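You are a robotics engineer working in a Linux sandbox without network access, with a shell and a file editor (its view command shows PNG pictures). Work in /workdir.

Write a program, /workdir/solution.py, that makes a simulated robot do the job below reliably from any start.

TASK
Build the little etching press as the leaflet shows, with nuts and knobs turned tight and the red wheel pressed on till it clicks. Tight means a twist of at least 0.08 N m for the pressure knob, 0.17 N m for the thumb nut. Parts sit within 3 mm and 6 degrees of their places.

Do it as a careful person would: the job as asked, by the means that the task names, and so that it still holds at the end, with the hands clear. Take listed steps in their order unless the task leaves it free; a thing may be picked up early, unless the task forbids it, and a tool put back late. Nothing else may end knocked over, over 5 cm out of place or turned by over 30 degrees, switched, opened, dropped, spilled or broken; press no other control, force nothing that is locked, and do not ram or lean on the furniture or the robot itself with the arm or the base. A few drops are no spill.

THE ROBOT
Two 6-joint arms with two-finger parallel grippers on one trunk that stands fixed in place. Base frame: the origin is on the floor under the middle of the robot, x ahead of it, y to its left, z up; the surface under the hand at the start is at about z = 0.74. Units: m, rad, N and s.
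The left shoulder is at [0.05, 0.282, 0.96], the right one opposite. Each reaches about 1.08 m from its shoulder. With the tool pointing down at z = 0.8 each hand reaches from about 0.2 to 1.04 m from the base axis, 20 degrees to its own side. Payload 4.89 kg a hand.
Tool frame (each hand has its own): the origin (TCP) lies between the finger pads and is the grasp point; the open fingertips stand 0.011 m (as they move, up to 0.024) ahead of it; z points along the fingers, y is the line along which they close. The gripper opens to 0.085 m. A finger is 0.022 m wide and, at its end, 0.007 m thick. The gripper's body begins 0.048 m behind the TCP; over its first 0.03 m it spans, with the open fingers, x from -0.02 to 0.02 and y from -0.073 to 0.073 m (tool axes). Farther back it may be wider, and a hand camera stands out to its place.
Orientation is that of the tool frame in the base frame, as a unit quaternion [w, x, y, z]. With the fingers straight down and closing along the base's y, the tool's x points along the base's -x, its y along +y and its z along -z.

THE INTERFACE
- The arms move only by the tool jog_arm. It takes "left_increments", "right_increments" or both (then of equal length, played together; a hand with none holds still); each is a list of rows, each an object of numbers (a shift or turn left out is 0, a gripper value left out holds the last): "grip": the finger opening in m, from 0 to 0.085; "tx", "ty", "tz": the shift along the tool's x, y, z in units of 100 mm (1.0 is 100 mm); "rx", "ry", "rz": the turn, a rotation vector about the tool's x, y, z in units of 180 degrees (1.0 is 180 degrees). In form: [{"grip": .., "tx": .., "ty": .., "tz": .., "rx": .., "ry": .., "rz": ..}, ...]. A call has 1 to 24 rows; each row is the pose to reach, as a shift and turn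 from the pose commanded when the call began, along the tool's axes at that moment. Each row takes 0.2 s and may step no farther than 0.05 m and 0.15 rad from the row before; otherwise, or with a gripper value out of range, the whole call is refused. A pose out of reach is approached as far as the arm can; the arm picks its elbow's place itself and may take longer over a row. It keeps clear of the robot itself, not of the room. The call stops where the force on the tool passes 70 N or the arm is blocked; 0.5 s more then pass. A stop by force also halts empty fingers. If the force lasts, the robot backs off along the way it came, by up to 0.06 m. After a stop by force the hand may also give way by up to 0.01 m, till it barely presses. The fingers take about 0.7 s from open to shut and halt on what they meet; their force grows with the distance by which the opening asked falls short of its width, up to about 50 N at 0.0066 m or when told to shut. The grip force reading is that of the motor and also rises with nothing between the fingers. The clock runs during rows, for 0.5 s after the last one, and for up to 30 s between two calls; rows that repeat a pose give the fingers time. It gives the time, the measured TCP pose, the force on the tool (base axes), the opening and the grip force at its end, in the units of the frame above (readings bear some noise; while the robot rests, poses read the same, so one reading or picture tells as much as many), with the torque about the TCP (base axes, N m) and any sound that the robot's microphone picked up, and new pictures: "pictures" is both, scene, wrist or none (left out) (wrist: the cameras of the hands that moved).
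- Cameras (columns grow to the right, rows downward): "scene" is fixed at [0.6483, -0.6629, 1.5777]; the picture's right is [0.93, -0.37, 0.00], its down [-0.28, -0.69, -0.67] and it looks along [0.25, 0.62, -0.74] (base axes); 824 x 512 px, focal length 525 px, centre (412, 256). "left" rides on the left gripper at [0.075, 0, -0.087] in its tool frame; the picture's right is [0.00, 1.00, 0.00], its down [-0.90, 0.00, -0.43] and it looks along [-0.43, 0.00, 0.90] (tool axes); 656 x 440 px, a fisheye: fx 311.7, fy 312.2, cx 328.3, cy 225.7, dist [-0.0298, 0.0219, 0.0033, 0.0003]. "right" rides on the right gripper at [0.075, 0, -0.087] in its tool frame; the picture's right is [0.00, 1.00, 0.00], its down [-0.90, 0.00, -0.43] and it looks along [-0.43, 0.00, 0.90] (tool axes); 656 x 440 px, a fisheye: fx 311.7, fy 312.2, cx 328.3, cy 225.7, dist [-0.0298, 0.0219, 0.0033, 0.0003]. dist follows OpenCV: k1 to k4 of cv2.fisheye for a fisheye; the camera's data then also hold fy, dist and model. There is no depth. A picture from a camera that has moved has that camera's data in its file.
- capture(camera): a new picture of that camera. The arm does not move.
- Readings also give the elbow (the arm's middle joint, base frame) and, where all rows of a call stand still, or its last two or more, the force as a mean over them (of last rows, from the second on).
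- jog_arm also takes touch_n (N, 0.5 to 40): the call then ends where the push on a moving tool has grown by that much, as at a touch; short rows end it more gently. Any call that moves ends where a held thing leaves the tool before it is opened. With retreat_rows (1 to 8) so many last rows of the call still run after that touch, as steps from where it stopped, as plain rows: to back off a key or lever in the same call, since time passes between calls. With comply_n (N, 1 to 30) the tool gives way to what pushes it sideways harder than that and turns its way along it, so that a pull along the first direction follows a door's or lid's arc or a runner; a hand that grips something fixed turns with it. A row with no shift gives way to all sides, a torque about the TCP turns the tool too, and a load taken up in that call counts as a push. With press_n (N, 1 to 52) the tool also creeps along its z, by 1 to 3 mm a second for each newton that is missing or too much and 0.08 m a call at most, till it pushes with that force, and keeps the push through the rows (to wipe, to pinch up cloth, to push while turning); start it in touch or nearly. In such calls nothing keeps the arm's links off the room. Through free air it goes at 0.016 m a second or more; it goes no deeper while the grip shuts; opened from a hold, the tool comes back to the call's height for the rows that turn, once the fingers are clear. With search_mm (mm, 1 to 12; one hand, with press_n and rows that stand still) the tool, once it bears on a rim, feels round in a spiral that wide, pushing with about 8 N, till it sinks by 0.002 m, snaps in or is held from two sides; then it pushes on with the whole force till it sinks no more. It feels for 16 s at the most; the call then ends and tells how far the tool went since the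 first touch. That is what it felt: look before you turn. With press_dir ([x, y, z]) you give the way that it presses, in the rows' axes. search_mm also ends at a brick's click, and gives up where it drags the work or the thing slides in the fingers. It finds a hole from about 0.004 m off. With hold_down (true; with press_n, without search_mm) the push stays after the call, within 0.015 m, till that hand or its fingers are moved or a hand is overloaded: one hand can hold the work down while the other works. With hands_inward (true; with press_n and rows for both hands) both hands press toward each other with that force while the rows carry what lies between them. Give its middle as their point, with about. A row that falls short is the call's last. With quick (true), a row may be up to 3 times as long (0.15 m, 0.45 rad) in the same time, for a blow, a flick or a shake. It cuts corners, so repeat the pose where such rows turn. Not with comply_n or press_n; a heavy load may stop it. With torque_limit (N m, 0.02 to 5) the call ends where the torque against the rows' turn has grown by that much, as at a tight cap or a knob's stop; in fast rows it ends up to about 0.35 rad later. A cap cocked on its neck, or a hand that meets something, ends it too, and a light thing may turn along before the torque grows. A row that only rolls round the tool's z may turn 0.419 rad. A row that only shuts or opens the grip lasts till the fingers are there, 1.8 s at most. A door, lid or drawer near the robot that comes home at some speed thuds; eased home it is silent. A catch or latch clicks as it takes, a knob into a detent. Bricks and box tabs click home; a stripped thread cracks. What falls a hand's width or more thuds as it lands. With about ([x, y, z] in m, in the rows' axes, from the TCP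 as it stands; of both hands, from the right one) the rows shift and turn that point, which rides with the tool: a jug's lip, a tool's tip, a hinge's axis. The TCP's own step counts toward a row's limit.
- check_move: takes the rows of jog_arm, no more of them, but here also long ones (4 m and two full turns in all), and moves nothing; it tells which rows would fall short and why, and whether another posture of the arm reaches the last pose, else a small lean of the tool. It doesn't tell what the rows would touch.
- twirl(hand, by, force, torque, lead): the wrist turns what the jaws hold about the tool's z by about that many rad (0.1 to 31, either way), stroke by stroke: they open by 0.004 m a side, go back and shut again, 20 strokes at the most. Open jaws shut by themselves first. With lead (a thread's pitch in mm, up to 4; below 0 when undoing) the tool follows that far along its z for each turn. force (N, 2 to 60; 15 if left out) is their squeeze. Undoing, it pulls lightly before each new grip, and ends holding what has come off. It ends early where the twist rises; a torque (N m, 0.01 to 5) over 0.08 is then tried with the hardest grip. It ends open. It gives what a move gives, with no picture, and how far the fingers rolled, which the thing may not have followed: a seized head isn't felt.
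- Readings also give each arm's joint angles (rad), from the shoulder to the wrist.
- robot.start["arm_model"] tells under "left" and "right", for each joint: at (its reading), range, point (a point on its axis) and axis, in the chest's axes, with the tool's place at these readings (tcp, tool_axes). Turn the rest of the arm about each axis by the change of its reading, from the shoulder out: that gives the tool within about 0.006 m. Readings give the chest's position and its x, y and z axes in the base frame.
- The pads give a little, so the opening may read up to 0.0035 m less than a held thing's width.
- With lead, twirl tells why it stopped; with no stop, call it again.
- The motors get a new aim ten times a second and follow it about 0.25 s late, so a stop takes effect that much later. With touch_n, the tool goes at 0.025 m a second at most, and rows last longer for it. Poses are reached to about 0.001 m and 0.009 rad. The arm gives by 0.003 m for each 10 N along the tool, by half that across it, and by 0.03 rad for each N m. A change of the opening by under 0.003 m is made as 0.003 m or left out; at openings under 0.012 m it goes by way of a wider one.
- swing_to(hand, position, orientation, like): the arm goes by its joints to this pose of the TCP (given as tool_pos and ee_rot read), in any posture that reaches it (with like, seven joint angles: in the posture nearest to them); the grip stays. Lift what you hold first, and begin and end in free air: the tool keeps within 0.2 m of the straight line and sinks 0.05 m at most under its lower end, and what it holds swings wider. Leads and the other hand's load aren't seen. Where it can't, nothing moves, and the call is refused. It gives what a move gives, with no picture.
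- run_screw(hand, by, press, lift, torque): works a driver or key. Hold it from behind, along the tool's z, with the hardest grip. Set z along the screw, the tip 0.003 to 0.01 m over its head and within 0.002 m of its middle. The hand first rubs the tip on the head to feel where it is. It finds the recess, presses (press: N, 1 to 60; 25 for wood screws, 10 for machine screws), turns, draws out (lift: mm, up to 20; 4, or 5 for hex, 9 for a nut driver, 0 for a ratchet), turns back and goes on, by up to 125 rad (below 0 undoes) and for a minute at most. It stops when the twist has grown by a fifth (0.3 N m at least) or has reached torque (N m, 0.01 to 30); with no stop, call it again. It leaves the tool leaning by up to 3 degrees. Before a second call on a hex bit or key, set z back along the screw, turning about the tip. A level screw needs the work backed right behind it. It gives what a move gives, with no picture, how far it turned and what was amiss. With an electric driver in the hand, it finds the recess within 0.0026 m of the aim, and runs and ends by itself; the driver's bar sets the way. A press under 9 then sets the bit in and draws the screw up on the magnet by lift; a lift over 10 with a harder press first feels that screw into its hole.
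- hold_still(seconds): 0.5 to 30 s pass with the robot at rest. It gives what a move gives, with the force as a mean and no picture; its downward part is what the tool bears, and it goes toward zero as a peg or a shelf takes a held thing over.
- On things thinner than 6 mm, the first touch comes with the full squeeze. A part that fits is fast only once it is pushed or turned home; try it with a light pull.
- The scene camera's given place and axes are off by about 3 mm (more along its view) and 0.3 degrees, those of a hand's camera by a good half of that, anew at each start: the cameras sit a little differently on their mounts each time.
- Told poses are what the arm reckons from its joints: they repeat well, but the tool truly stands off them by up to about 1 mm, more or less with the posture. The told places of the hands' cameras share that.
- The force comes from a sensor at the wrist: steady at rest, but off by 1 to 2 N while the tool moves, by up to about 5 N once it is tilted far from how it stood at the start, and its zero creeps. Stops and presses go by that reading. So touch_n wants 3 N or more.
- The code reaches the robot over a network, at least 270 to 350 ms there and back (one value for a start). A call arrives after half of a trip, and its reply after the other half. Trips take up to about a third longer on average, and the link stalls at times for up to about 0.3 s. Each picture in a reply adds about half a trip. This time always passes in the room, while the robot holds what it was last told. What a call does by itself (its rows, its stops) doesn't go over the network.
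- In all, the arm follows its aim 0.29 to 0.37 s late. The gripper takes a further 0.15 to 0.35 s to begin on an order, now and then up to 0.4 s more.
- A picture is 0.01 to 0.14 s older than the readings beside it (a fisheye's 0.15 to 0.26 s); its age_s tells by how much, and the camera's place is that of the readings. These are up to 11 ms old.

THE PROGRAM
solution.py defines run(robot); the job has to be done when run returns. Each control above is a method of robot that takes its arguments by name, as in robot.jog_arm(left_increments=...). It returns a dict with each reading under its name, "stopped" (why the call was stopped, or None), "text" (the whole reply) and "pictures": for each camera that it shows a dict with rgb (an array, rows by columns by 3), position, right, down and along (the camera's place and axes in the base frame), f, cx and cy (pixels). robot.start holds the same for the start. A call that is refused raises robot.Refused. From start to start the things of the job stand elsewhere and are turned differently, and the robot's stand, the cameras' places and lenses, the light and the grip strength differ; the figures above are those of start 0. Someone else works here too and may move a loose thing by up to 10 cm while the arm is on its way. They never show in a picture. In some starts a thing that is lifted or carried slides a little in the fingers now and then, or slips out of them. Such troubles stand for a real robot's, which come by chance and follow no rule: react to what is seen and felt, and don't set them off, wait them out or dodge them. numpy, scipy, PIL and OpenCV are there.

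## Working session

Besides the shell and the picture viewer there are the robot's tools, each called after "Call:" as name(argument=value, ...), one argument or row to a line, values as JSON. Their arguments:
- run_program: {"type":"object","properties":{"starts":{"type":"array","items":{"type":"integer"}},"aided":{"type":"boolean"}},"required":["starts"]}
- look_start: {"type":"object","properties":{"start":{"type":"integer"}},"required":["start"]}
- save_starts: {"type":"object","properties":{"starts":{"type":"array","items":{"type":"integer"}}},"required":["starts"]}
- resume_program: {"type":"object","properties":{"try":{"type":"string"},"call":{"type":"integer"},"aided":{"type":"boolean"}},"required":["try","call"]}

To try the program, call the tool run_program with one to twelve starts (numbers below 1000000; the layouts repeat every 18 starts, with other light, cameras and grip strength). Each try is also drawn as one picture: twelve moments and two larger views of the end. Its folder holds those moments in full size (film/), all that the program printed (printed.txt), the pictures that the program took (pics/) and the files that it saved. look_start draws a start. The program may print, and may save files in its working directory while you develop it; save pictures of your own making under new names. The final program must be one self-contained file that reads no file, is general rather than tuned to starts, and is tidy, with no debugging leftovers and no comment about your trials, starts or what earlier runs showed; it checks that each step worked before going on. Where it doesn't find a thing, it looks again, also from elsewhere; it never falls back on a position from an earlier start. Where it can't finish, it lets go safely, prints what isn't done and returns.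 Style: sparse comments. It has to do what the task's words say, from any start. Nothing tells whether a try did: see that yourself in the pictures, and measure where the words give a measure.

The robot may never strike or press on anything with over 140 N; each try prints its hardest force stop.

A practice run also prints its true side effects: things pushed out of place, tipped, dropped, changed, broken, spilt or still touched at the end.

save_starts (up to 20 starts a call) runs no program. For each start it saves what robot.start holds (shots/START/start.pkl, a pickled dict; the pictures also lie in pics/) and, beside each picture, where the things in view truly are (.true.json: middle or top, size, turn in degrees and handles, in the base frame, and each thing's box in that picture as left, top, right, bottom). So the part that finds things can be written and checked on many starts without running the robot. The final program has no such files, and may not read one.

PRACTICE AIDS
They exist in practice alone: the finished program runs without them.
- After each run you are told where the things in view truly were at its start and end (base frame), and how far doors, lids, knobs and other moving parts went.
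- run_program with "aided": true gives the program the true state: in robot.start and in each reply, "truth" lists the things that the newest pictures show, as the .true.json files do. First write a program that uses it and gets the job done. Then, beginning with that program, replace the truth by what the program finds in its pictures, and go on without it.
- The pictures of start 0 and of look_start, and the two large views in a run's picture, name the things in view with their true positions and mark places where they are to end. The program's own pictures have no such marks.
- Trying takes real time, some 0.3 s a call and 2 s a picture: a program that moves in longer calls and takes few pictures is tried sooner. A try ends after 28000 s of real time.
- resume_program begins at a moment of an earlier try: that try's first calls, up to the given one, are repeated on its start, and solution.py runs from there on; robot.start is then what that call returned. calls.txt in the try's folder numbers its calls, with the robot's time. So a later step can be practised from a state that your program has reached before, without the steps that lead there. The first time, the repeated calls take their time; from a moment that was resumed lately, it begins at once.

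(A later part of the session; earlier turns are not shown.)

Call:
run_program(
  starts=[1,2,3,4,5,6,7,8,9,10,11,13],
)

```text
start 1: the program ran to its end; ended at 41 s after 14 calls; force stops 0; side effects: none; picture: runs/017_start1/film.png
truly, at the start (base frame, m): drive roller middle [0.906, -0.211, 0.765], turned -90.0 degrees; top roller middle [0.915, -0.281, 0.765], turned -90.0 degrees; press bed middle [0.867, 0.23, 0.761], turned -90.0 degrees; grey press felt middle [0.778, 0.23, 0.759], turned -90.0 degrees; cream press felt middle [0.693, 0.23, 0.759], turned -90.0 degrees; side frame middle [0.95, 0.295, 0.809], turned -90.0 degrees; bearing block middle [0.699, -0.097, 0.76], turned -158.0 degrees; bridge bar middle [0.803, -0.23, 0.755], turned -90.0 degrees; side frame middle [0.95, 0.16, 0.809], turned -90.0 degrees; bearing block middle [0.718, -0.221, 0.76], turned 94.0 degrees; bridge bar middle [0.708, -0.168, 0.755], turned 1.0 degrees; thumb nut middle [0.643, -0.068, 0.755], turned -176.0 degrees; thumb nut middle [0.73, -0.322, 0.755], turned -17.0 degrees; thumb nut middle [0.641, -0.374, 0.755], turned -51.0 degrees; thumb nut middle [0.641, -0.309, 0.755], turned -15.0 degrees; pressure knob middle [0.788, -0.376, 0.759], turned -135.0 degrees
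truly, at the end (base frame, m): drive roller middle [0.906, -0.211, 0.765], turned -90.0 degrees; top roller middle [0.915, -0.281, 0.765], turned -90.0 degrees; press bed middle [0.867, 0.23, 0.761], turned -90.0 degrees; grey press felt middle [0.778, 0.23, 0.759], turned -90.0 degrees; cream press felt middle [0.693, 0.23, 0.759], turned -90.0 degrees; side frame middle [0.95, 0.295, 0.809], turned -90.0 degrees; bearing block middle [0.699, -0.097, 0.76], turned -158.0 degrees; bridge bar middle [0.803, -0.23, 0.755], turned -90.0 degrees; side frame middle [0.95, 0.16, 0.809], turned -90.0 degrees; bearing block middle [0.718, -0.221, 0.76], turned 94.0 degrees; bridge bar middle [0.708, -0.168, 0.755], turned 1.0 degrees; thumb nut middle [0.643, -0.068, 0.755], turned -176.0 degrees; thumb nut middle [0.73, -0.322, 0.755], turned -17.0 degrees; thumb nut middle [0.641, -0.374, 0.755], turned -51.0 degrees; thumb nut middle [0.641, -0.309, 0.755], turned -15.0 degrees; pressure knob middle [0.788, -0.376, 0.759], turned -135.0 degrees
sim 40.8 real 61.18323063850403 [array([-1.88, -0.22, -2.21]), array([ 1.23,  0.54, -0.84])]
press [844.13 -39.71 761.  ]

start 2: the program ran to its end; ended at 40 s after 14 calls; force stops 0; side effects: none; picture: runs/017_start2/film.png
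truly, at the start (base frame, m): drive roller middle [0.906, -0.111, 0.765], turned -90.0 degrees; top roller middle [0.915, -0.181, 0.765], turned -90.0 degrees; press bed middle [0.867, 0.33, 0.761], turned -90.0 degrees; grey press felt middle [0.778, 0.33, 0.759], turned -90.0 degrees; cream press felt middle [0.693, 0.33, 0.759], turned -90.0 degrees; side frame middle [0.95, 0.395, 0.809], turned -90.0 degrees; bearing block middle [0.672, 0.09, 0.76], turned -62.0 degrees; bridge bar middle [0.798, -0.109, 0.755], turned -74.0 degrees; side frame middle [0.95, 0.26, 0.809], turned -90.0 degrees; bearing block middle [0.852, -0.24, 0.76], turned 5.0 degrees; bridge bar middle [0.779, -0.307, 0.755], turned -104.0 degrees; thumb nut middle [0.658, -0.177, 0.755], turned -105.0 degrees; thumb nut middle [0.855, -0.294, 0.755], turned 146.0 degrees; thumb nut middle [0.644, 0.005, 0.755], turned -161.0 degrees; thumb nut middle [0.701, -0.03, 0.755], turned -177.0 degrees; pressure knob middle [0.723, 0.032, 0.759], turned -62.0 degrees
truly, at the end (base frame, m): drive roller middle [0.906, -0.111, 0.765], turned -90.0 degrees; top roller middle [0.915, -0.181, 0.765], turned -90.0 degrees; press bed middle [0.867, 0.33, 0.761], turned -90.0 degrees; grey press felt middle [0.778, 0.33, 0.759], turned -90.0 degrees; cream press felt middle [0.693, 0.33, 0.759], turned -90.0 degrees; side frame middle [0.95, 0.395, 0.809], turned -90.0 degrees; bearing block middle [0.672, 0.09, 0.76], turned -62.0 degrees; bridge bar middle [0.798, -0.109, 0.755], turned -74.0 degrees; side frame middle [0.95, 0.26, 0.809], turned -90.0 degrees; bearing block middle [0.852, -0.24, 0.76], turned 5.0 degrees; bridge bar middle [0.779, -0.307, 0.755], turned -104.0 degrees; thumb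 nut middle [0.658, -0.177, 0.755], turned -105.0 degrees; thumb nut middle [0.855, -0.294, 0.755], turned 146.0 degrees; thumb nut middle [0.644, 0.005, 0.755], turned -161.0 degrees; thumb nut middle [0.701, -0.03, 0.755], turned -177.0 degrees; pressure knob middle [0.723, 0.032, 0.759], turned -62.0 degrees
sim 39.8 real 64.02428770065308 [array([-0.02,  0.43,  0.94]), array([ 1.53,  2.45, -0.81])]
press [844.43  60.08 761.  ]

start 3: the program ran to its end; ended at 40 s after 14 calls; force stops 0; side effects: none; picture: runs/017_start3/film.png
truly, at the start (base frame, m): drive roller middle [0.906, -0.061, 0.765], turned -90.0 degrees; top roller middle [0.915, -0.131, 0.765], turned -90.0 degrees; press bed middle [0.867, 0.38, 0.761], turned -90.0 degrees; grey press felt middle [0.778, 0.38, 0.759], turned -90.0 degrees; cream press felt middle [0.693, 0.38, 0.759], turned -90.0 degrees; side frame middle [0.95, 0.445, 0.809], turned -90.0 degrees; bearing block middle [0.675, 0.169, 0.76], turned -94.0 degrees; bridge bar middle [0.803, -0.08, 0.755], turned -90.0 degrees; side frame middle [0.95, 0.31, 0.809], turned -90.0 degrees; bearing block middle [0.617, -0.038, 0.751], turned 90.0 degrees; bridge bar middle [0.826, -0.258, 0.755], turned -32.0 degrees; thumb nut middle [0.671, 0.106, 0.755], turned -179.0 degrees; thumb nut middle [0.728, 0.044, 0.755], turned 25.0 degrees; thumb nut middle [0.699, -0.112, 0.755], turned 163.0 degrees; thumb nut middle [0.751, -0.005, 0.755], turned -24.0 degrees; pressure knob middle [0.647, -0.145, 0.757], turned 159.0 degrees
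truly, at the end (base frame, m): drive roller middle [0.906, -0.061, 0.765], turned -90.0 degrees; top roller middle [0.915, -0.131, 0.765], turned -90.0 degrees; press bed middle [0.867, 0.38, 0.761], turned -90.0 degrees; grey press felt middle [0.778, 0.38, 0.759], turned -90.0 degrees; cream press felt middle [0.693, 0.38, 0.759], turned -90.0 degrees; side frame middle [0.95, 0.445, 0.809], turned -90.0 degrees; bearing block middle [0.675, 0.169, 0.76], turned -94.0 degrees; bridge bar middle [0.803, -0.08, 0.755], turned -90.0 degrees; side frame middle [0.95, 0.31, 0.809], turned -90.0 degrees; bearing block middle [0.617, -0.038, 0.751], turned 90.0 degrees; bridge bar middle [0.826, -0.258, 0.755], turned -32.0 degrees; thumb nut middle [0.671, 0.106, 0.755], turned -179.0 degrees; thumb nut middle [0.728, 0.044, 0.755], turned 25.0 degrees; thumb nut middle [0.699, -0.112, 0.755], turned 163.0 degrees; thumb nut middle [0.751, -0.005, 0.755], turned -24.0 degrees; pressure knob middle [0.647, -0.145, 0.757], turned 159.0 degrees
sim 40.0 real 67.03412055969238 [array([-0.62, -0.81,  1.25]), array([ 0.56, -0.22,  0.07])]
press [844.5  110.54 761.  ]

start 4: the program ran to its end; ended at 39 s after 14 calls; force stops 0; side effects: none; picture: runs/017_start4/film.png
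truly, at the start (base frame, m): drive roller middle [0.906, -0.111, 0.765], turned -90.0 degrees; top roller middle [0.915, -0.181, 0.765], turned -90.0 degrees; press bed middle [0.867, 0.33, 0.761], turned -90.0 degrees; grey press felt middle [0.778, 0.33, 0.759], turned -90.0 degrees; cream press felt middle [0.693, 0.33, 0.759], turned -90.0 degrees; side frame middle [0.95, 0.395, 0.809], turned -90.0 degrees; bearing block middle [0.689, 0.218, 0.76], turned -8.0 degrees; bridge bar middle [0.695, -0.026, 0.755], turned 132.0 degrees; side frame middle [0.95, 0.26, 0.809], turned -90.0 degrees; bearing block middle [0.656, -0.21, 0.76], turned -136.0 degrees; bridge bar middle [0.765, -0.294, 0.755], turned 160.0 degrees; thumb nut middle [0.714, -0.105, 0.755], turned 123.0 degrees; thumb nut middle [0.834, -0.167, 0.755], turned 3.0 degrees; thumb nut middle [0.709, -0.196, 0.755], turned 102.0 degrees; thumb nut middle [0.65, -0.31, 0.755], turned 121.0 degrees; pressure knob middle [0.629, -0.113, 0.755], turned 147.0 degrees
truly, at the end (base frame, m): drive roller middle [0.906, -0.111, 0.765], turned -90.0 degrees; top roller middle [0.915, -0.181, 0.765], turned -90.0 degrees; press bed middle [0.867, 0.33, 0.761], turned -90.0 degrees; grey press felt middle [0.778, 0.33, 0.759], turned -90.0 degrees; cream press felt middle [0.693, 0.33, 0.759], turned -90.0 degrees; side frame middle [0.95, 0.395, 0.809], turned -90.0 degrees; bearing block middle [0.689, 0.218, 0.76], turned -8.0 degrees; bridge bar middle [0.695, -0.026, 0.755], turned 132.0 degrees; side frame middle [0.95, 0.26, 0.809], turned -90.0 degrees; bearing block middle [0.656, -0.21, 0.76], turned -136.0 degrees; bridge bar middle [0.765, -0.294, 0.755], turned 160.0 degrees; thumb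 nut middle [0.714, -0.105, 0.755], turned 123.0 degrees; thumb nut middle [0.834, -0.167, 0.755], turned 3.0 degrees; thumb nut middle [0.709, -0.196, 0.755], turned 102.0 degrees; thumb nut middle [0.65, -0.31, 0.755], turned 121.0 degrees; pressure knob middle [0.629, -0.113, 0.755], turned 147.0 degrees
sim 38.1 real 59.906944274902344 [array([-0.14, -0.58, -0.62]), array([-0.37,  0.09, -0.08])]
press [843.41  59.05 761.  ]

start 5: the program ran to its end; ended at 38 s after 14 calls; force stops 0; side effects: none; picture: runs/017_start5/film.png
truly, at the start (base frame, m): drive roller middle [0.906, -0.211, 0.765], turned -90.0 degrees; top roller middle [0.915, -0.281, 0.765], turned -90.0 degrees; press bed middle [0.867, 0.23, 0.761], turned -90.0 degrees; grey press felt middle [0.778, 0.23, 0.759], turned -90.0 degrees; cream press felt middle [0.693, 0.23, 0.759], turned -90.0 degrees; side frame middle [0.95, 0.295, 0.809], turned -90.0 degrees; bearing block middle [0.752, -0.303, 0.76], turned 92.0 degrees; bridge bar middle [0.632, -0.03, 0.754], turned -47.0 degrees; side frame middle [0.95, 0.16, 0.809], turned -90.0 degrees; bearing block middle [0.684, -0.14, 0.76], turned 141.0 degrees; bridge bar middle [0.868, -0.386, 0.755], turned -71.0 degrees; thumb nut middle [0.707, -0.279, 0.755], turned -47.0 degrees; thumb nut middle [0.773, -0.225, 0.755], turned -77.0 degrees; thumb nut middle [0.739, -0.345, 0.755], turned -113.0 degrees; thumb nut middle [0.814, -0.279, 0.755], turned -167.0 degrees; pressure knob middle [0.731, -0.061, 0.759], turned 33.0 degrees
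truly, at the end (base frame, m): drive roller middle [0.906, -0.211, 0.765], turned -90.0 degrees; top roller middle [0.915, -0.281, 0.765], turned -90.0 degrees; press bed middle [0.867, 0.23, 0.761], turned -90.0 degrees; grey press felt middle [0.778, 0.23, 0.759], turned -90.0 degrees; cream press felt middle [0.693, 0.23, 0.759], turned -90.0 degrees; side frame middle [0.95, 0.295, 0.809], turned -90.0 degrees; bearing block middle [0.752, -0.303, 0.76], turned 92.0 degrees; bridge bar middle [0.632, -0.03, 0.754], turned -47.0 degrees; side frame middle [0.95, 0.16, 0.809], turned -90.0 degrees; bearing block middle [0.684, -0.14, 0.76], turned 141.0 degrees; bridge bar middle [0.868, -0.386, 0.755], turned -71.0 degrees; thumb nut middle [0.707, -0.279, 0.755], turned -47.0 degrees; thumb nut middle [0.773, -0.225, 0.755], turned -77.0 degrees; thumb nut middle [0.739, -0.345, 0.755], turned -113.0 degrees; thumb nut middle [0.814, -0.279, 0.755], turned -167.0 degrees; pressure knob middle [0.731, -0.061, 0.759], turned 33.0 degrees
sim 37.5 real 67.51109862327576 [array([-0.97, -1.37,  0.86]), array([-1.58,  0.34,  4.88])]
press [845.44 -40.63 761.  ]

start 6: the program ran to its end; ended at 41 s after 14 calls; force stops 0; side effects: none; picture: runs/017_start6/film.png
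truly, at the start (base frame, m): drive roller middle [0.906, -0.061, 0.765], turned -90.0 degrees; top roller middle [0.915, -0.131, 0.765], turned -90.0 degrees; press bed middle [0.867, 0.38, 0.761], turned -90.0 degrees; grey press felt middle [0.778, 0.38, 0.759], turned -90.0 degrees; cream press felt middle [0.693, 0.38, 0.759], turned -90.0 degrees; side frame middle [0.95, 0.445, 0.809], turned -90.0 degrees; bearing block middle [0.651, -0.135, 0.76], turned 119.0 degrees; bridge bar middle [0.803, -0.08, 0.755], turned -90.0 degrees; side frame middle [0.95, 0.31, 0.809], turned -90.0 degrees; bearing block middle [0.652, -0.182, 0.76], turned 9.0 degrees; bridge bar middle [0.803, -0.218, 0.755], turned -90.0 degrees; thumb nut middle [0.652, 0.166, 0.755], turned -84.0 degrees; thumb nut middle [0.743, 0.106, 0.755], turned 8.0 degrees; thumb nut middle [0.887, -0.248, 0.755], turned 5.0 degrees; thumb nut middle [0.662, 0.062, 0.755], turned 175.0 degrees; pressure knob middle [0.648, 0.102, 0.757], turned -147.0 degrees
truly, at the end (base frame, m): drive roller middle [0.906, -0.061, 0.765], turned -90.0 degrees; top roller middle [0.915, -0.131, 0.765], turned -90.0 degrees; press bed middle [0.867, 0.38, 0.761], turned -90.0 degrees; grey press felt middle [0.778, 0.38, 0.759], turned -90.0 degrees; cream press felt middle [0.693, 0.38, 0.759], turned -90.0 degrees; side frame middle [0.95, 0.445, 0.809], turned -90.0 degrees; bearing block middle [0.651, -0.135, 0.76], turned 119.0 degrees; bridge bar middle [0.803, -0.08, 0.755], turned -90.0 degrees; side frame middle [0.95, 0.31, 0.809], turned -90.0 degrees; bearing block middle [0.652, -0.182, 0.76], turned 9.0 degrees; bridge bar middle [0.803, -0.218, 0.755], turned -90.0 degrees; thumb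 nut middle [0.652, 0.166, 0.755], turned -84.0 degrees; thumb nut middle [0.743, 0.106, 0.755], turned 8.0 degrees; thumb nut middle [0.887, -0.248, 0.755], turned 5.0 degrees; thumb nut middle [0.662, 0.062, 0.755], turned 175.0 degrees; pressure knob middle [0.648, 0.102, 0.757], turned -147.0 degrees
sim 40.4 real 69.10485506057739 [array([-0.71, -1.81,  0.93]), array([-0.45, -0.11, -1.09])]
press [844.26 110.1  761.  ]

start 7: the program ran to its end; ended at 39 s after 14 calls; force stops 0; side effects: none; picture: runs/017_start7/film.png
truly, at the start (base frame, m): drive roller middle [0.906, -0.111, 0.765], turned -90.0 degrees; top roller middle [0.915, -0.181, 0.765], turned -90.0 degrees; press bed middle [0.867, 0.33, 0.761], turned -90.0 degrees; grey press felt middle [0.778, 0.33, 0.759], turned -90.0 degrees; cream press felt middle [0.693, 0.33, 0.759], turned -90.0 degrees; side frame middle [0.95, 0.395, 0.809], turned -90.0 degrees; bearing block middle [0.746, 0.129, 0.76], turned -87.0 degrees; bridge bar middle [0.721, 0.057, 0.755], turned -138.0 degrees; side frame middle [0.95, 0.26, 0.809], turned -90.0 degrees; bearing block middle [0.743, -0.268, 0.76], turned 165.0 degrees; bridge bar middle [0.837, -0.281, 0.755], turned -69.0 degrees; thumb nut middle [0.648, -0.001, 0.755], turned -22.0 degrees; thumb nut middle [0.723, -0.013, 0.755], turned -97.0 degrees; thumb nut middle [0.631, -0.185, 0.748], turned -77.0 degrees; thumb nut middle [0.627, -0.101, 0.752], turned -83.0 degrees; pressure knob middle [0.768, -0.174, 0.759], turned -157.0 degrees
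truly, at the end (base frame, m): drive roller middle [0.906, -0.111, 0.765], turned -90.0 degrees; top roller middle [0.915, -0.181, 0.765], turned -90.0 degrees; press bed middle [0.867, 0.33, 0.761], turned -90.0 degrees; grey press felt middle [0.778, 0.33, 0.759], turned -90.0 degrees; cream press felt middle [0.693, 0.33, 0.759], turned -90.0 degrees; side frame middle [0.95, 0.395, 0.809], turned -90.0 degrees; bearing block middle [0.746, 0.129, 0.76], turned -87.0 degrees; bridge bar middle [0.721, 0.057, 0.755], turned -138.0 degrees; side frame middle [0.95, 0.26, 0.809], turned -90.0 degrees; bearing block middle [0.743, -0.268, 0.76], turned 165.0 degrees; bridge bar middle [0.837, -0.281, 0.755], turned -69.0 degrees; thumb nut middle [0.648, -0.001, 0.755], turned -22.0 degrees; thumb nut middle [0.723, -0.013, 0.755], turned -97.0 degrees; thumb nut middle [0.631, -0.185, 0.748], turned -77.0 degrees; thumb nut middle [0.627, -0.101, 0.752], turned -83.0 degrees; pressure knob middle [0.768, -0.174, 0.759], turned -157.0 degrees
sim 39.0 real 47.414488315582275 [array([ 0.91,  0.16, -2.77]), array([-2.46, -0.34,  1.86])]
press [844.52  60.63 761.  ]

start 8: the program ran to its end; ended at 39 s after 14 calls; force stops 0; side effects: none; picture: runs/017_start8/film.png
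truly, at the start (base frame, m): drive roller middle [0.906, -0.061, 0.765], turned -90.0 degrees; top roller middle [0.915, -0.131, 0.765], turned -90.0 degrees; press bed middle [0.867, 0.38, 0.761], turned -90.0 degrees; grey press felt middle [0.778, 0.38, 0.759], turned -90.0 degrees; cream press felt middle [0.693, 0.38, 0.759], turned -90.0 degrees; side frame middle [0.95, 0.445, 0.809], turned -90.0 degrees; bearing block middle [0.759, 0.115, 0.76], turned -72.0 degrees; bridge bar middle [0.718, -0.001, 0.755], turned 176.0 degrees; side frame middle [0.95, 0.31, 0.809], turned -90.0 degrees; bearing block middle [0.757, 0.196, 0.76], turned -172.0 degrees; bridge bar middle [0.859, -0.233, 0.755], turned -141.0 degrees; thumb nut middle [0.677, 0.095, 0.755], turned -118.0 degrees; thumb nut middle [0.751, -0.075, 0.755], turned 22.0 degrees; thumb nut middle [0.63, -0.207, 0.752], turned 82.0 degrees; thumb nut middle [0.739, 0.07, 0.755], turned 169.0 degrees; pressure knob middle [0.803, -0.12, 0.759], turned -75.0 degrees
truly, at the end (base frame, m): drive roller middle [0.906, -0.061, 0.765], turned -90.0 degrees; top roller middle [0.915, -0.131, 0.765], turned -90.0 degrees; press bed middle [0.867, 0.38, 0.761], turned -90.0 degrees; grey press felt middle [0.778, 0.38, 0.759], turned -90.0 degrees; cream press felt middle [0.693, 0.38, 0.759], turned -90.0 degrees; side frame middle [0.95, 0.445, 0.809], turned -90.0 degrees; bearing block middle [0.759, 0.115, 0.76], turned -72.0 degrees; bridge bar middle [0.718, -0.001, 0.755], turned 176.0 degrees; side frame middle [0.95, 0.31, 0.809], turned -90.0 degrees; bearing block middle [0.757, 0.196, 0.76], turned -172.0 degrees; bridge bar middle [0.859, -0.233, 0.755], turned -141.0 degrees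; thumb nut middle [0.677, 0.095, 0.755], turned -118.0 degrees; thumb nut middle [0.751, -0.075, 0.755], turned 22.0 degrees; thumb nut middle [0.63, -0.207, 0.752], turned 82.0 degrees; thumb nut middle [0.739, 0.07, 0.755], turned 169.0 degrees; pressure knob middle [0.803, -0.12, 0.759], turned -75.0 degrees
sim 38.8 real 64.40075206756592 [array([-2.54,  1.  ,  0.41]), array([-0.65, -0.38, -0.11])]
press [844.87 111.24 761.  ]

start 9: the program ran to its end; ended at 41 s after 14 calls; force stops 0; side effects: none; picture: runs/017_start9/film.png
truly, at the start (base frame, m): drive roller middle [0.906, -0.061, 0.765], turned -90.0 degrees; top roller middle [0.915, -0.131, 0.765], turned -90.0 degrees; press bed middle [0.867, 0.38, 0.761], turned -90.0 degrees; grey press felt middle [0.778, 0.38, 0.759], turned -90.0 degrees; cream press felt middle [0.693, 0.38, 0.759], turned -90.0 degrees; side frame middle [0.95, 0.445, 0.809], turned -90.0 degrees; bearing block middle [0.607, 0.11, 0.751], turned 81.0 degrees; bridge bar middle [0.803, -0.08, 0.755], turned -90.0 degrees; side frame middle [0.95, 0.31, 0.809], turned -90.0 degrees; bearing block middle [0.739, 0.142, 0.76], turned -179.0 degrees; bridge bar middle [0.715, -0.201, 0.755], turned -91.0 degrees; thumb nut middle [0.651, -0.133, 0.755], turned 38.0 degrees; thumb nut middle [0.689, -0.023, 0.755], turned 47.0 degrees; thumb nut middle [0.744, 0.082, 0.755], turned -65.0 degrees; thumb nut middle [0.763, -0.191, 0.755], turned 26.0 degrees; pressure knob middle [0.848, -0.186, 0.759], turned 43.0 degrees
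truly, at the end (base frame, m): drive roller middle [0.906, -0.061, 0.765], turned -90.0 degrees; top roller middle [0.915, -0.131, 0.765], turned -90.0 degrees; press bed middle [0.867, 0.38, 0.761], turned -90.0 degrees; grey press felt middle [0.778, 0.38, 0.759], turned -90.0 degrees; cream press felt middle [0.693, 0.38, 0.759], turned -90.0 degrees; side frame middle [0.95, 0.445, 0.809], turned -90.0 degrees; bearing block middle [0.607, 0.11, 0.751], turned 81.0 degrees; bridge bar middle [0.803, -0.08, 0.755], turned -90.0 degrees; side frame middle [0.95, 0.31, 0.809], turned -90.0 degrees; bearing block middle [0.739, 0.142, 0.76], turned -179.0 degrees; bridge bar middle [0.715, -0.201, 0.755], turned -91.0 degrees; thumb nut middle [0.651, -0.133, 0.755], turned 38.0 degrees; thumb nut middle [0.689, -0.023, 0.755], turned 47.0 degrees; thumb nut middle [0.744, 0.082, 0.755], turned -65.0 degrees; thumb nut middle [0.763, -0.191, 0.755], turned 26.0 degrees; pressure knob middle [0.848, -0.186, 0.759], turned 43.0 degrees
sim 40.7 real 69.27278566360474 [array([ 1.58,  0.05, -1.66]), array([-0.62,  0.58,  3.08])]
press [844.42 109.97 761.  ]

start 10: the program ran to its end; ended at 40 s after 14 calls; force stops 0; side effects: none; picture: runs/017_start10/film.png
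truly, at the start (base frame, m): drive roller middle [0.906, -0.161, 0.765], turned -90.0 degrees; top roller middle [0.915, -0.231, 0.765], turned -90.0 degrees; press bed middle [0.867, 0.28, 0.761], turned -90.0 degrees; grey press felt middle [0.778, 0.28, 0.759], turned -90.0 degrees; cream press felt middle [0.693, 0.28, 0.759], turned -90.0 degrees; side frame middle [0.95, 0.345, 0.809], turned -90.0 degrees; bearing block middle [0.65, -0.343, 0.76], turned 1.0 degrees; bridge bar middle [0.803, -0.18, 0.755], turned -90.0 degrees; side frame middle [0.95, 0.21, 0.809], turned -90.0 degrees; bearing block middle [0.75, 0.049, 0.76], turned 110.0 degrees; bridge bar middle [0.652, -0.25, 0.755], turned 92.0 degrees; thumb nut middle [0.722, 0.005, 0.755], turned -89.0 degrees; thumb nut middle [0.667, 0.038, 0.755], turned 35.0 degrees; thumb nut middle [0.631, -0.141, 0.748], turned 74.0 degrees; thumb nut middle [0.861, -0.288, 0.755], turned 107.0 degrees; pressure knob middle [0.685, -0.024, 0.759], turned 61.0 degrees
truly, at the end (base frame, m): drive roller middle [0.906, -0.161, 0.765], turned -90.0 degrees; top roller middle [0.915, -0.231, 0.765], turned -90.0 degrees; press bed middle [0.867, 0.28, 0.761], turned -90.0 degrees; grey press felt middle [0.778, 0.28, 0.759], turned -90.0 degrees; cream press felt middle [0.693, 0.28, 0.759], turned -90.0 degrees; side frame middle [0.95, 0.345, 0.809], turned -90.0 degrees; bearing block middle [0.65, -0.343, 0.76], turned 1.0 degrees; bridge bar middle [0.803, -0.18, 0.755], turned -90.0 degrees; side frame middle [0.95, 0.21, 0.809], turned -90.0 degrees; bearing block middle [0.75, 0.049, 0.76], turned 110.0 degrees; bridge bar middle [0.652, -0.25, 0.755], turned 92.0 degrees; thumb nut middle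 [0.722, 0.005, 0.755], turned -89.0 degrees; thumb nut middle [0.667, 0.038, 0.755], turned 35.0 degrees; thumb nut middle [0.631, -0.141, 0.748], turned 74.0 degrees; thumb nut middle [0.861, -0.288, 0.755], turned 107.0 degrees; pressure knob middle [0.685, -0.024, 0.759], turned 61.0 degrees
sim 40.1 real 46.82721519470215 [array([-1.42,  0.17, -0.06]), array([0.41, 0.98, 0.19])]
press [844.33  10.13 761.  ]

start 11: the program ran to its end; ended at 40 s after 14 calls; force stops 0; side effects: none; picture: runs/017_start11/film.png
truly, at the start (base frame, m): drive roller middle [0.906, -0.211, 0.765], turned -90.0 degrees; top roller middle [0.915, -0.281, 0.765], turned -90.0 degrees; press bed middle [0.867, 0.23, 0.761], turned -90.0 degrees; grey press felt middle [0.778, 0.23, 0.759], turned -90.0 degrees; cream press felt middle [0.693, 0.23, 0.759], turned -90.0 degrees; side frame middle [0.95, 0.295, 0.809], turned -90.0 degrees; bearing block middle [0.614, -0.055, 0.751], turned -61.0 degrees; bridge bar middle [0.803, -0.23, 0.755], turned -90.0 degrees; side frame middle [0.95, 0.16, 0.809], turned -90.0 degrees; bearing block middle [0.641, -0.29, 0.76], turned 45.0 degrees; bridge bar middle [0.803, -0.368, 0.755], turned -90.0 degrees; thumb nut middle [0.644, -0.141, 0.755], turned 47.0 degrees; thumb nut middle [0.647, -0.35, 0.755], turned -34.0 degrees; thumb nut middle [0.754, -0.065, 0.755], turned -78.0 degrees; thumb nut middle [0.705, -0.264, 0.755], turned -9.0 degrees; pressure knob middle [0.747, -0.12, 0.759], turned -72.0 degrees
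truly, at the end (base frame, m): drive roller middle [0.906, -0.211, 0.765], turned -90.0 degrees; top roller middle [0.915, -0.281, 0.765], turned -90.0 degrees; press bed middle [0.867, 0.23, 0.761], turned -90.0 degrees; grey press felt middle [0.778, 0.23, 0.759], turned -90.0 degrees; cream press felt middle [0.693, 0.23, 0.759], turned -90.0 degrees; side frame middle [0.95, 0.295, 0.809], turned -90.0 degrees; bearing block middle [0.614, -0.055, 0.751], turned -61.0 degrees; bridge bar middle [0.803, -0.23, 0.755], turned -90.0 degrees; side frame middle [0.95, 0.16, 0.809], turned -90.0 degrees; bearing block middle [0.641, -0.29, 0.76], turned 45.0 degrees; bridge bar middle [0.803, -0.368, 0.755], turned -90.0 degrees; thumb nut middle [0.644, -0.141, 0.755], turned 47.0 degrees; thumb nut middle [0.647, -0.35, 0.755], turned -34.0 degrees; thumb nut middle [0.754, -0.065, 0.755], turned -78.0 degrees; thumb nut middle [0.705, -0.264, 0.755], turned -9.0 degrees; pressure knob middle [0.747, -0.12, 0.759], turned -72.0 degrees
sim 39.4 real 49.88602161407471 [array([ 2.5 , -1.38, -2.49]), array([ 0.78, -1.75,  0.51])]
press [844.64 -40.02 761.  ]

start 13: the program ran to its end; ended at 39 s after 14 calls; force stops 0; side effects: none; picture: runs/017_start13/film.png
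truly, at the start (base frame, m): drive roller middle [0.906, -0.061, 0.765], turned -90.0 degrees; top roller middle [0.915, -0.131, 0.765], turned -90.0 degrees; press bed middle [0.867, 0.38, 0.761], turned -90.0 degrees; grey press felt middle [0.778, 0.38, 0.759], turned -90.0 degrees; cream press felt middle [0.693, 0.38, 0.759], turned -90.0 degrees; side frame middle [0.95, 0.445, 0.809], turned -90.0 degrees; bearing block middle [0.649, 0.131, 0.76], turned -51.0 degrees; bridge bar middle [0.744, 0.122, 0.755], turned 82.0 degrees; side frame middle [0.95, 0.31, 0.809], turned -90.0 degrees; bearing block middle [0.629, -0.116, 0.753], turned 162.0 degrees; bridge bar middle [0.803, -0.218, 0.755], turned -90.0 degrees; thumb nut middle [0.631, -0.045, 0.749], turned -129.0 degrees; thumb nut middle [0.848, -0.228, 0.755], turned 61.0 degrees; thumb nut middle [0.749, -0.09, 0.755], turned -76.0 degrees; thumb nut middle [0.71, -0.143, 0.755], turned -118.0 degrees; pressure knob middle [0.708, 0.045, 0.759], turned 142.0 degrees
truly, at the end (base frame, m): drive roller middle [0.906, -0.061, 0.765], turned -90.0 degrees; top roller middle [0.915, -0.131, 0.765], turned -90.0 degrees; press bed middle [0.867, 0.38, 0.761], turned -90.0 degrees; grey press felt middle [0.778, 0.38, 0.759], turned -90.0 degrees; cream press felt middle [0.693, 0.38, 0.759], turned -90.0 degrees; side frame middle [0.95, 0.445, 0.809], turned -90.0 degrees; bearing block middle [0.649, 0.131, 0.76], turned -51.0 degrees; bridge bar middle [0.744, 0.122, 0.755], turned 82.0 degrees; side frame middle [0.95, 0.31, 0.809], turned -90.0 degrees; bearing block middle [0.629, -0.116, 0.753], turned 162.0 degrees; bridge bar middle [0.803, -0.218, 0.755], turned -90.0 degrees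; thumb nut middle [0.631, -0.045, 0.749], turned -129.0 degrees; thumb nut middle [0.848, -0.228, 0.755], turned 61.0 degrees; thumb nut middle [0.749, -0.09, 0.755], turned -76.0 degrees; thumb nut middle [0.71, -0.143, 0.755], turned -118.0 degrees; pressure knob middle [0.708, 0.045, 0.759], turned 142.0 degrees
sim 38.6 real 46.88281750679016 [array([-1.04, -1.34,  1.62]), array([-0.85, -1.29, -0.19])]
press [845.16 110.83 761.  ]
```

```bash
ls /workdir/runs
```

```text
002_start0
003_start0
004_start0
005_start0
006_start0
007_start0
008_start0
009_start0
010_start0
011_start0
012_start0
013_start0
014_start0
015_start0
016_start0
017_start1
017_start10
017_start11
017_start13
017_start2
017_start3
017_start4
017_start5
017_start6
017_start7
017_start8
017_start9
```

```bash
cd /workdir; ls; wc -l src/*.py work/*.py; ls runs
```

```text
pics
runs
shots
solution.py
src
start0
work
   204 src/a_geom.py
   145 src/b_view.py
   140 src/c_parts.py
   133 src/d_arm.py
   191 src/e_plan.py
    33 src/f_find.py
    46 src/g_bench.py
    97 src/h_build.py
    87 src/i_screw.py
  1076 work/_all.py
     9 work/build.py
    54 work/cam.py
    69 work/dev.py
    45 work/devtools.py
    29 work/kin.py
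    55 work/lib0.py
     4 work/mkseed.py
    14 work/mont.py
    42 work/t_cal.py
     9 work/t_d2.py
    21 work/t_dbg.py
    47 work/t_dims.py
    35 work/t_plan.py
     8 work/t_press.py
    13 work/t_stroke.py
    19 work/tail_a.py
    23 work/tail_b.py
    14 work/tail_c.py
    25 work/tail_d.py
    22 work/tail_e.py
    24 work/tail_f.py
    20 work/tail_g.py
     6 work/tail_survey.py
  2759 total
002_start0
003_start0
004_start0
005_start0
006_start0
007_start0
008_start0
009_start0
010_start0
011_start0
012_start0
013_start0
014_start0
015_start0
016_start0
017_start1
017_start10
017_start11
017_start13
017_start2
017_start3
017_start4
017_start5
017_start6
017_start7
017_start8
017_start9
```

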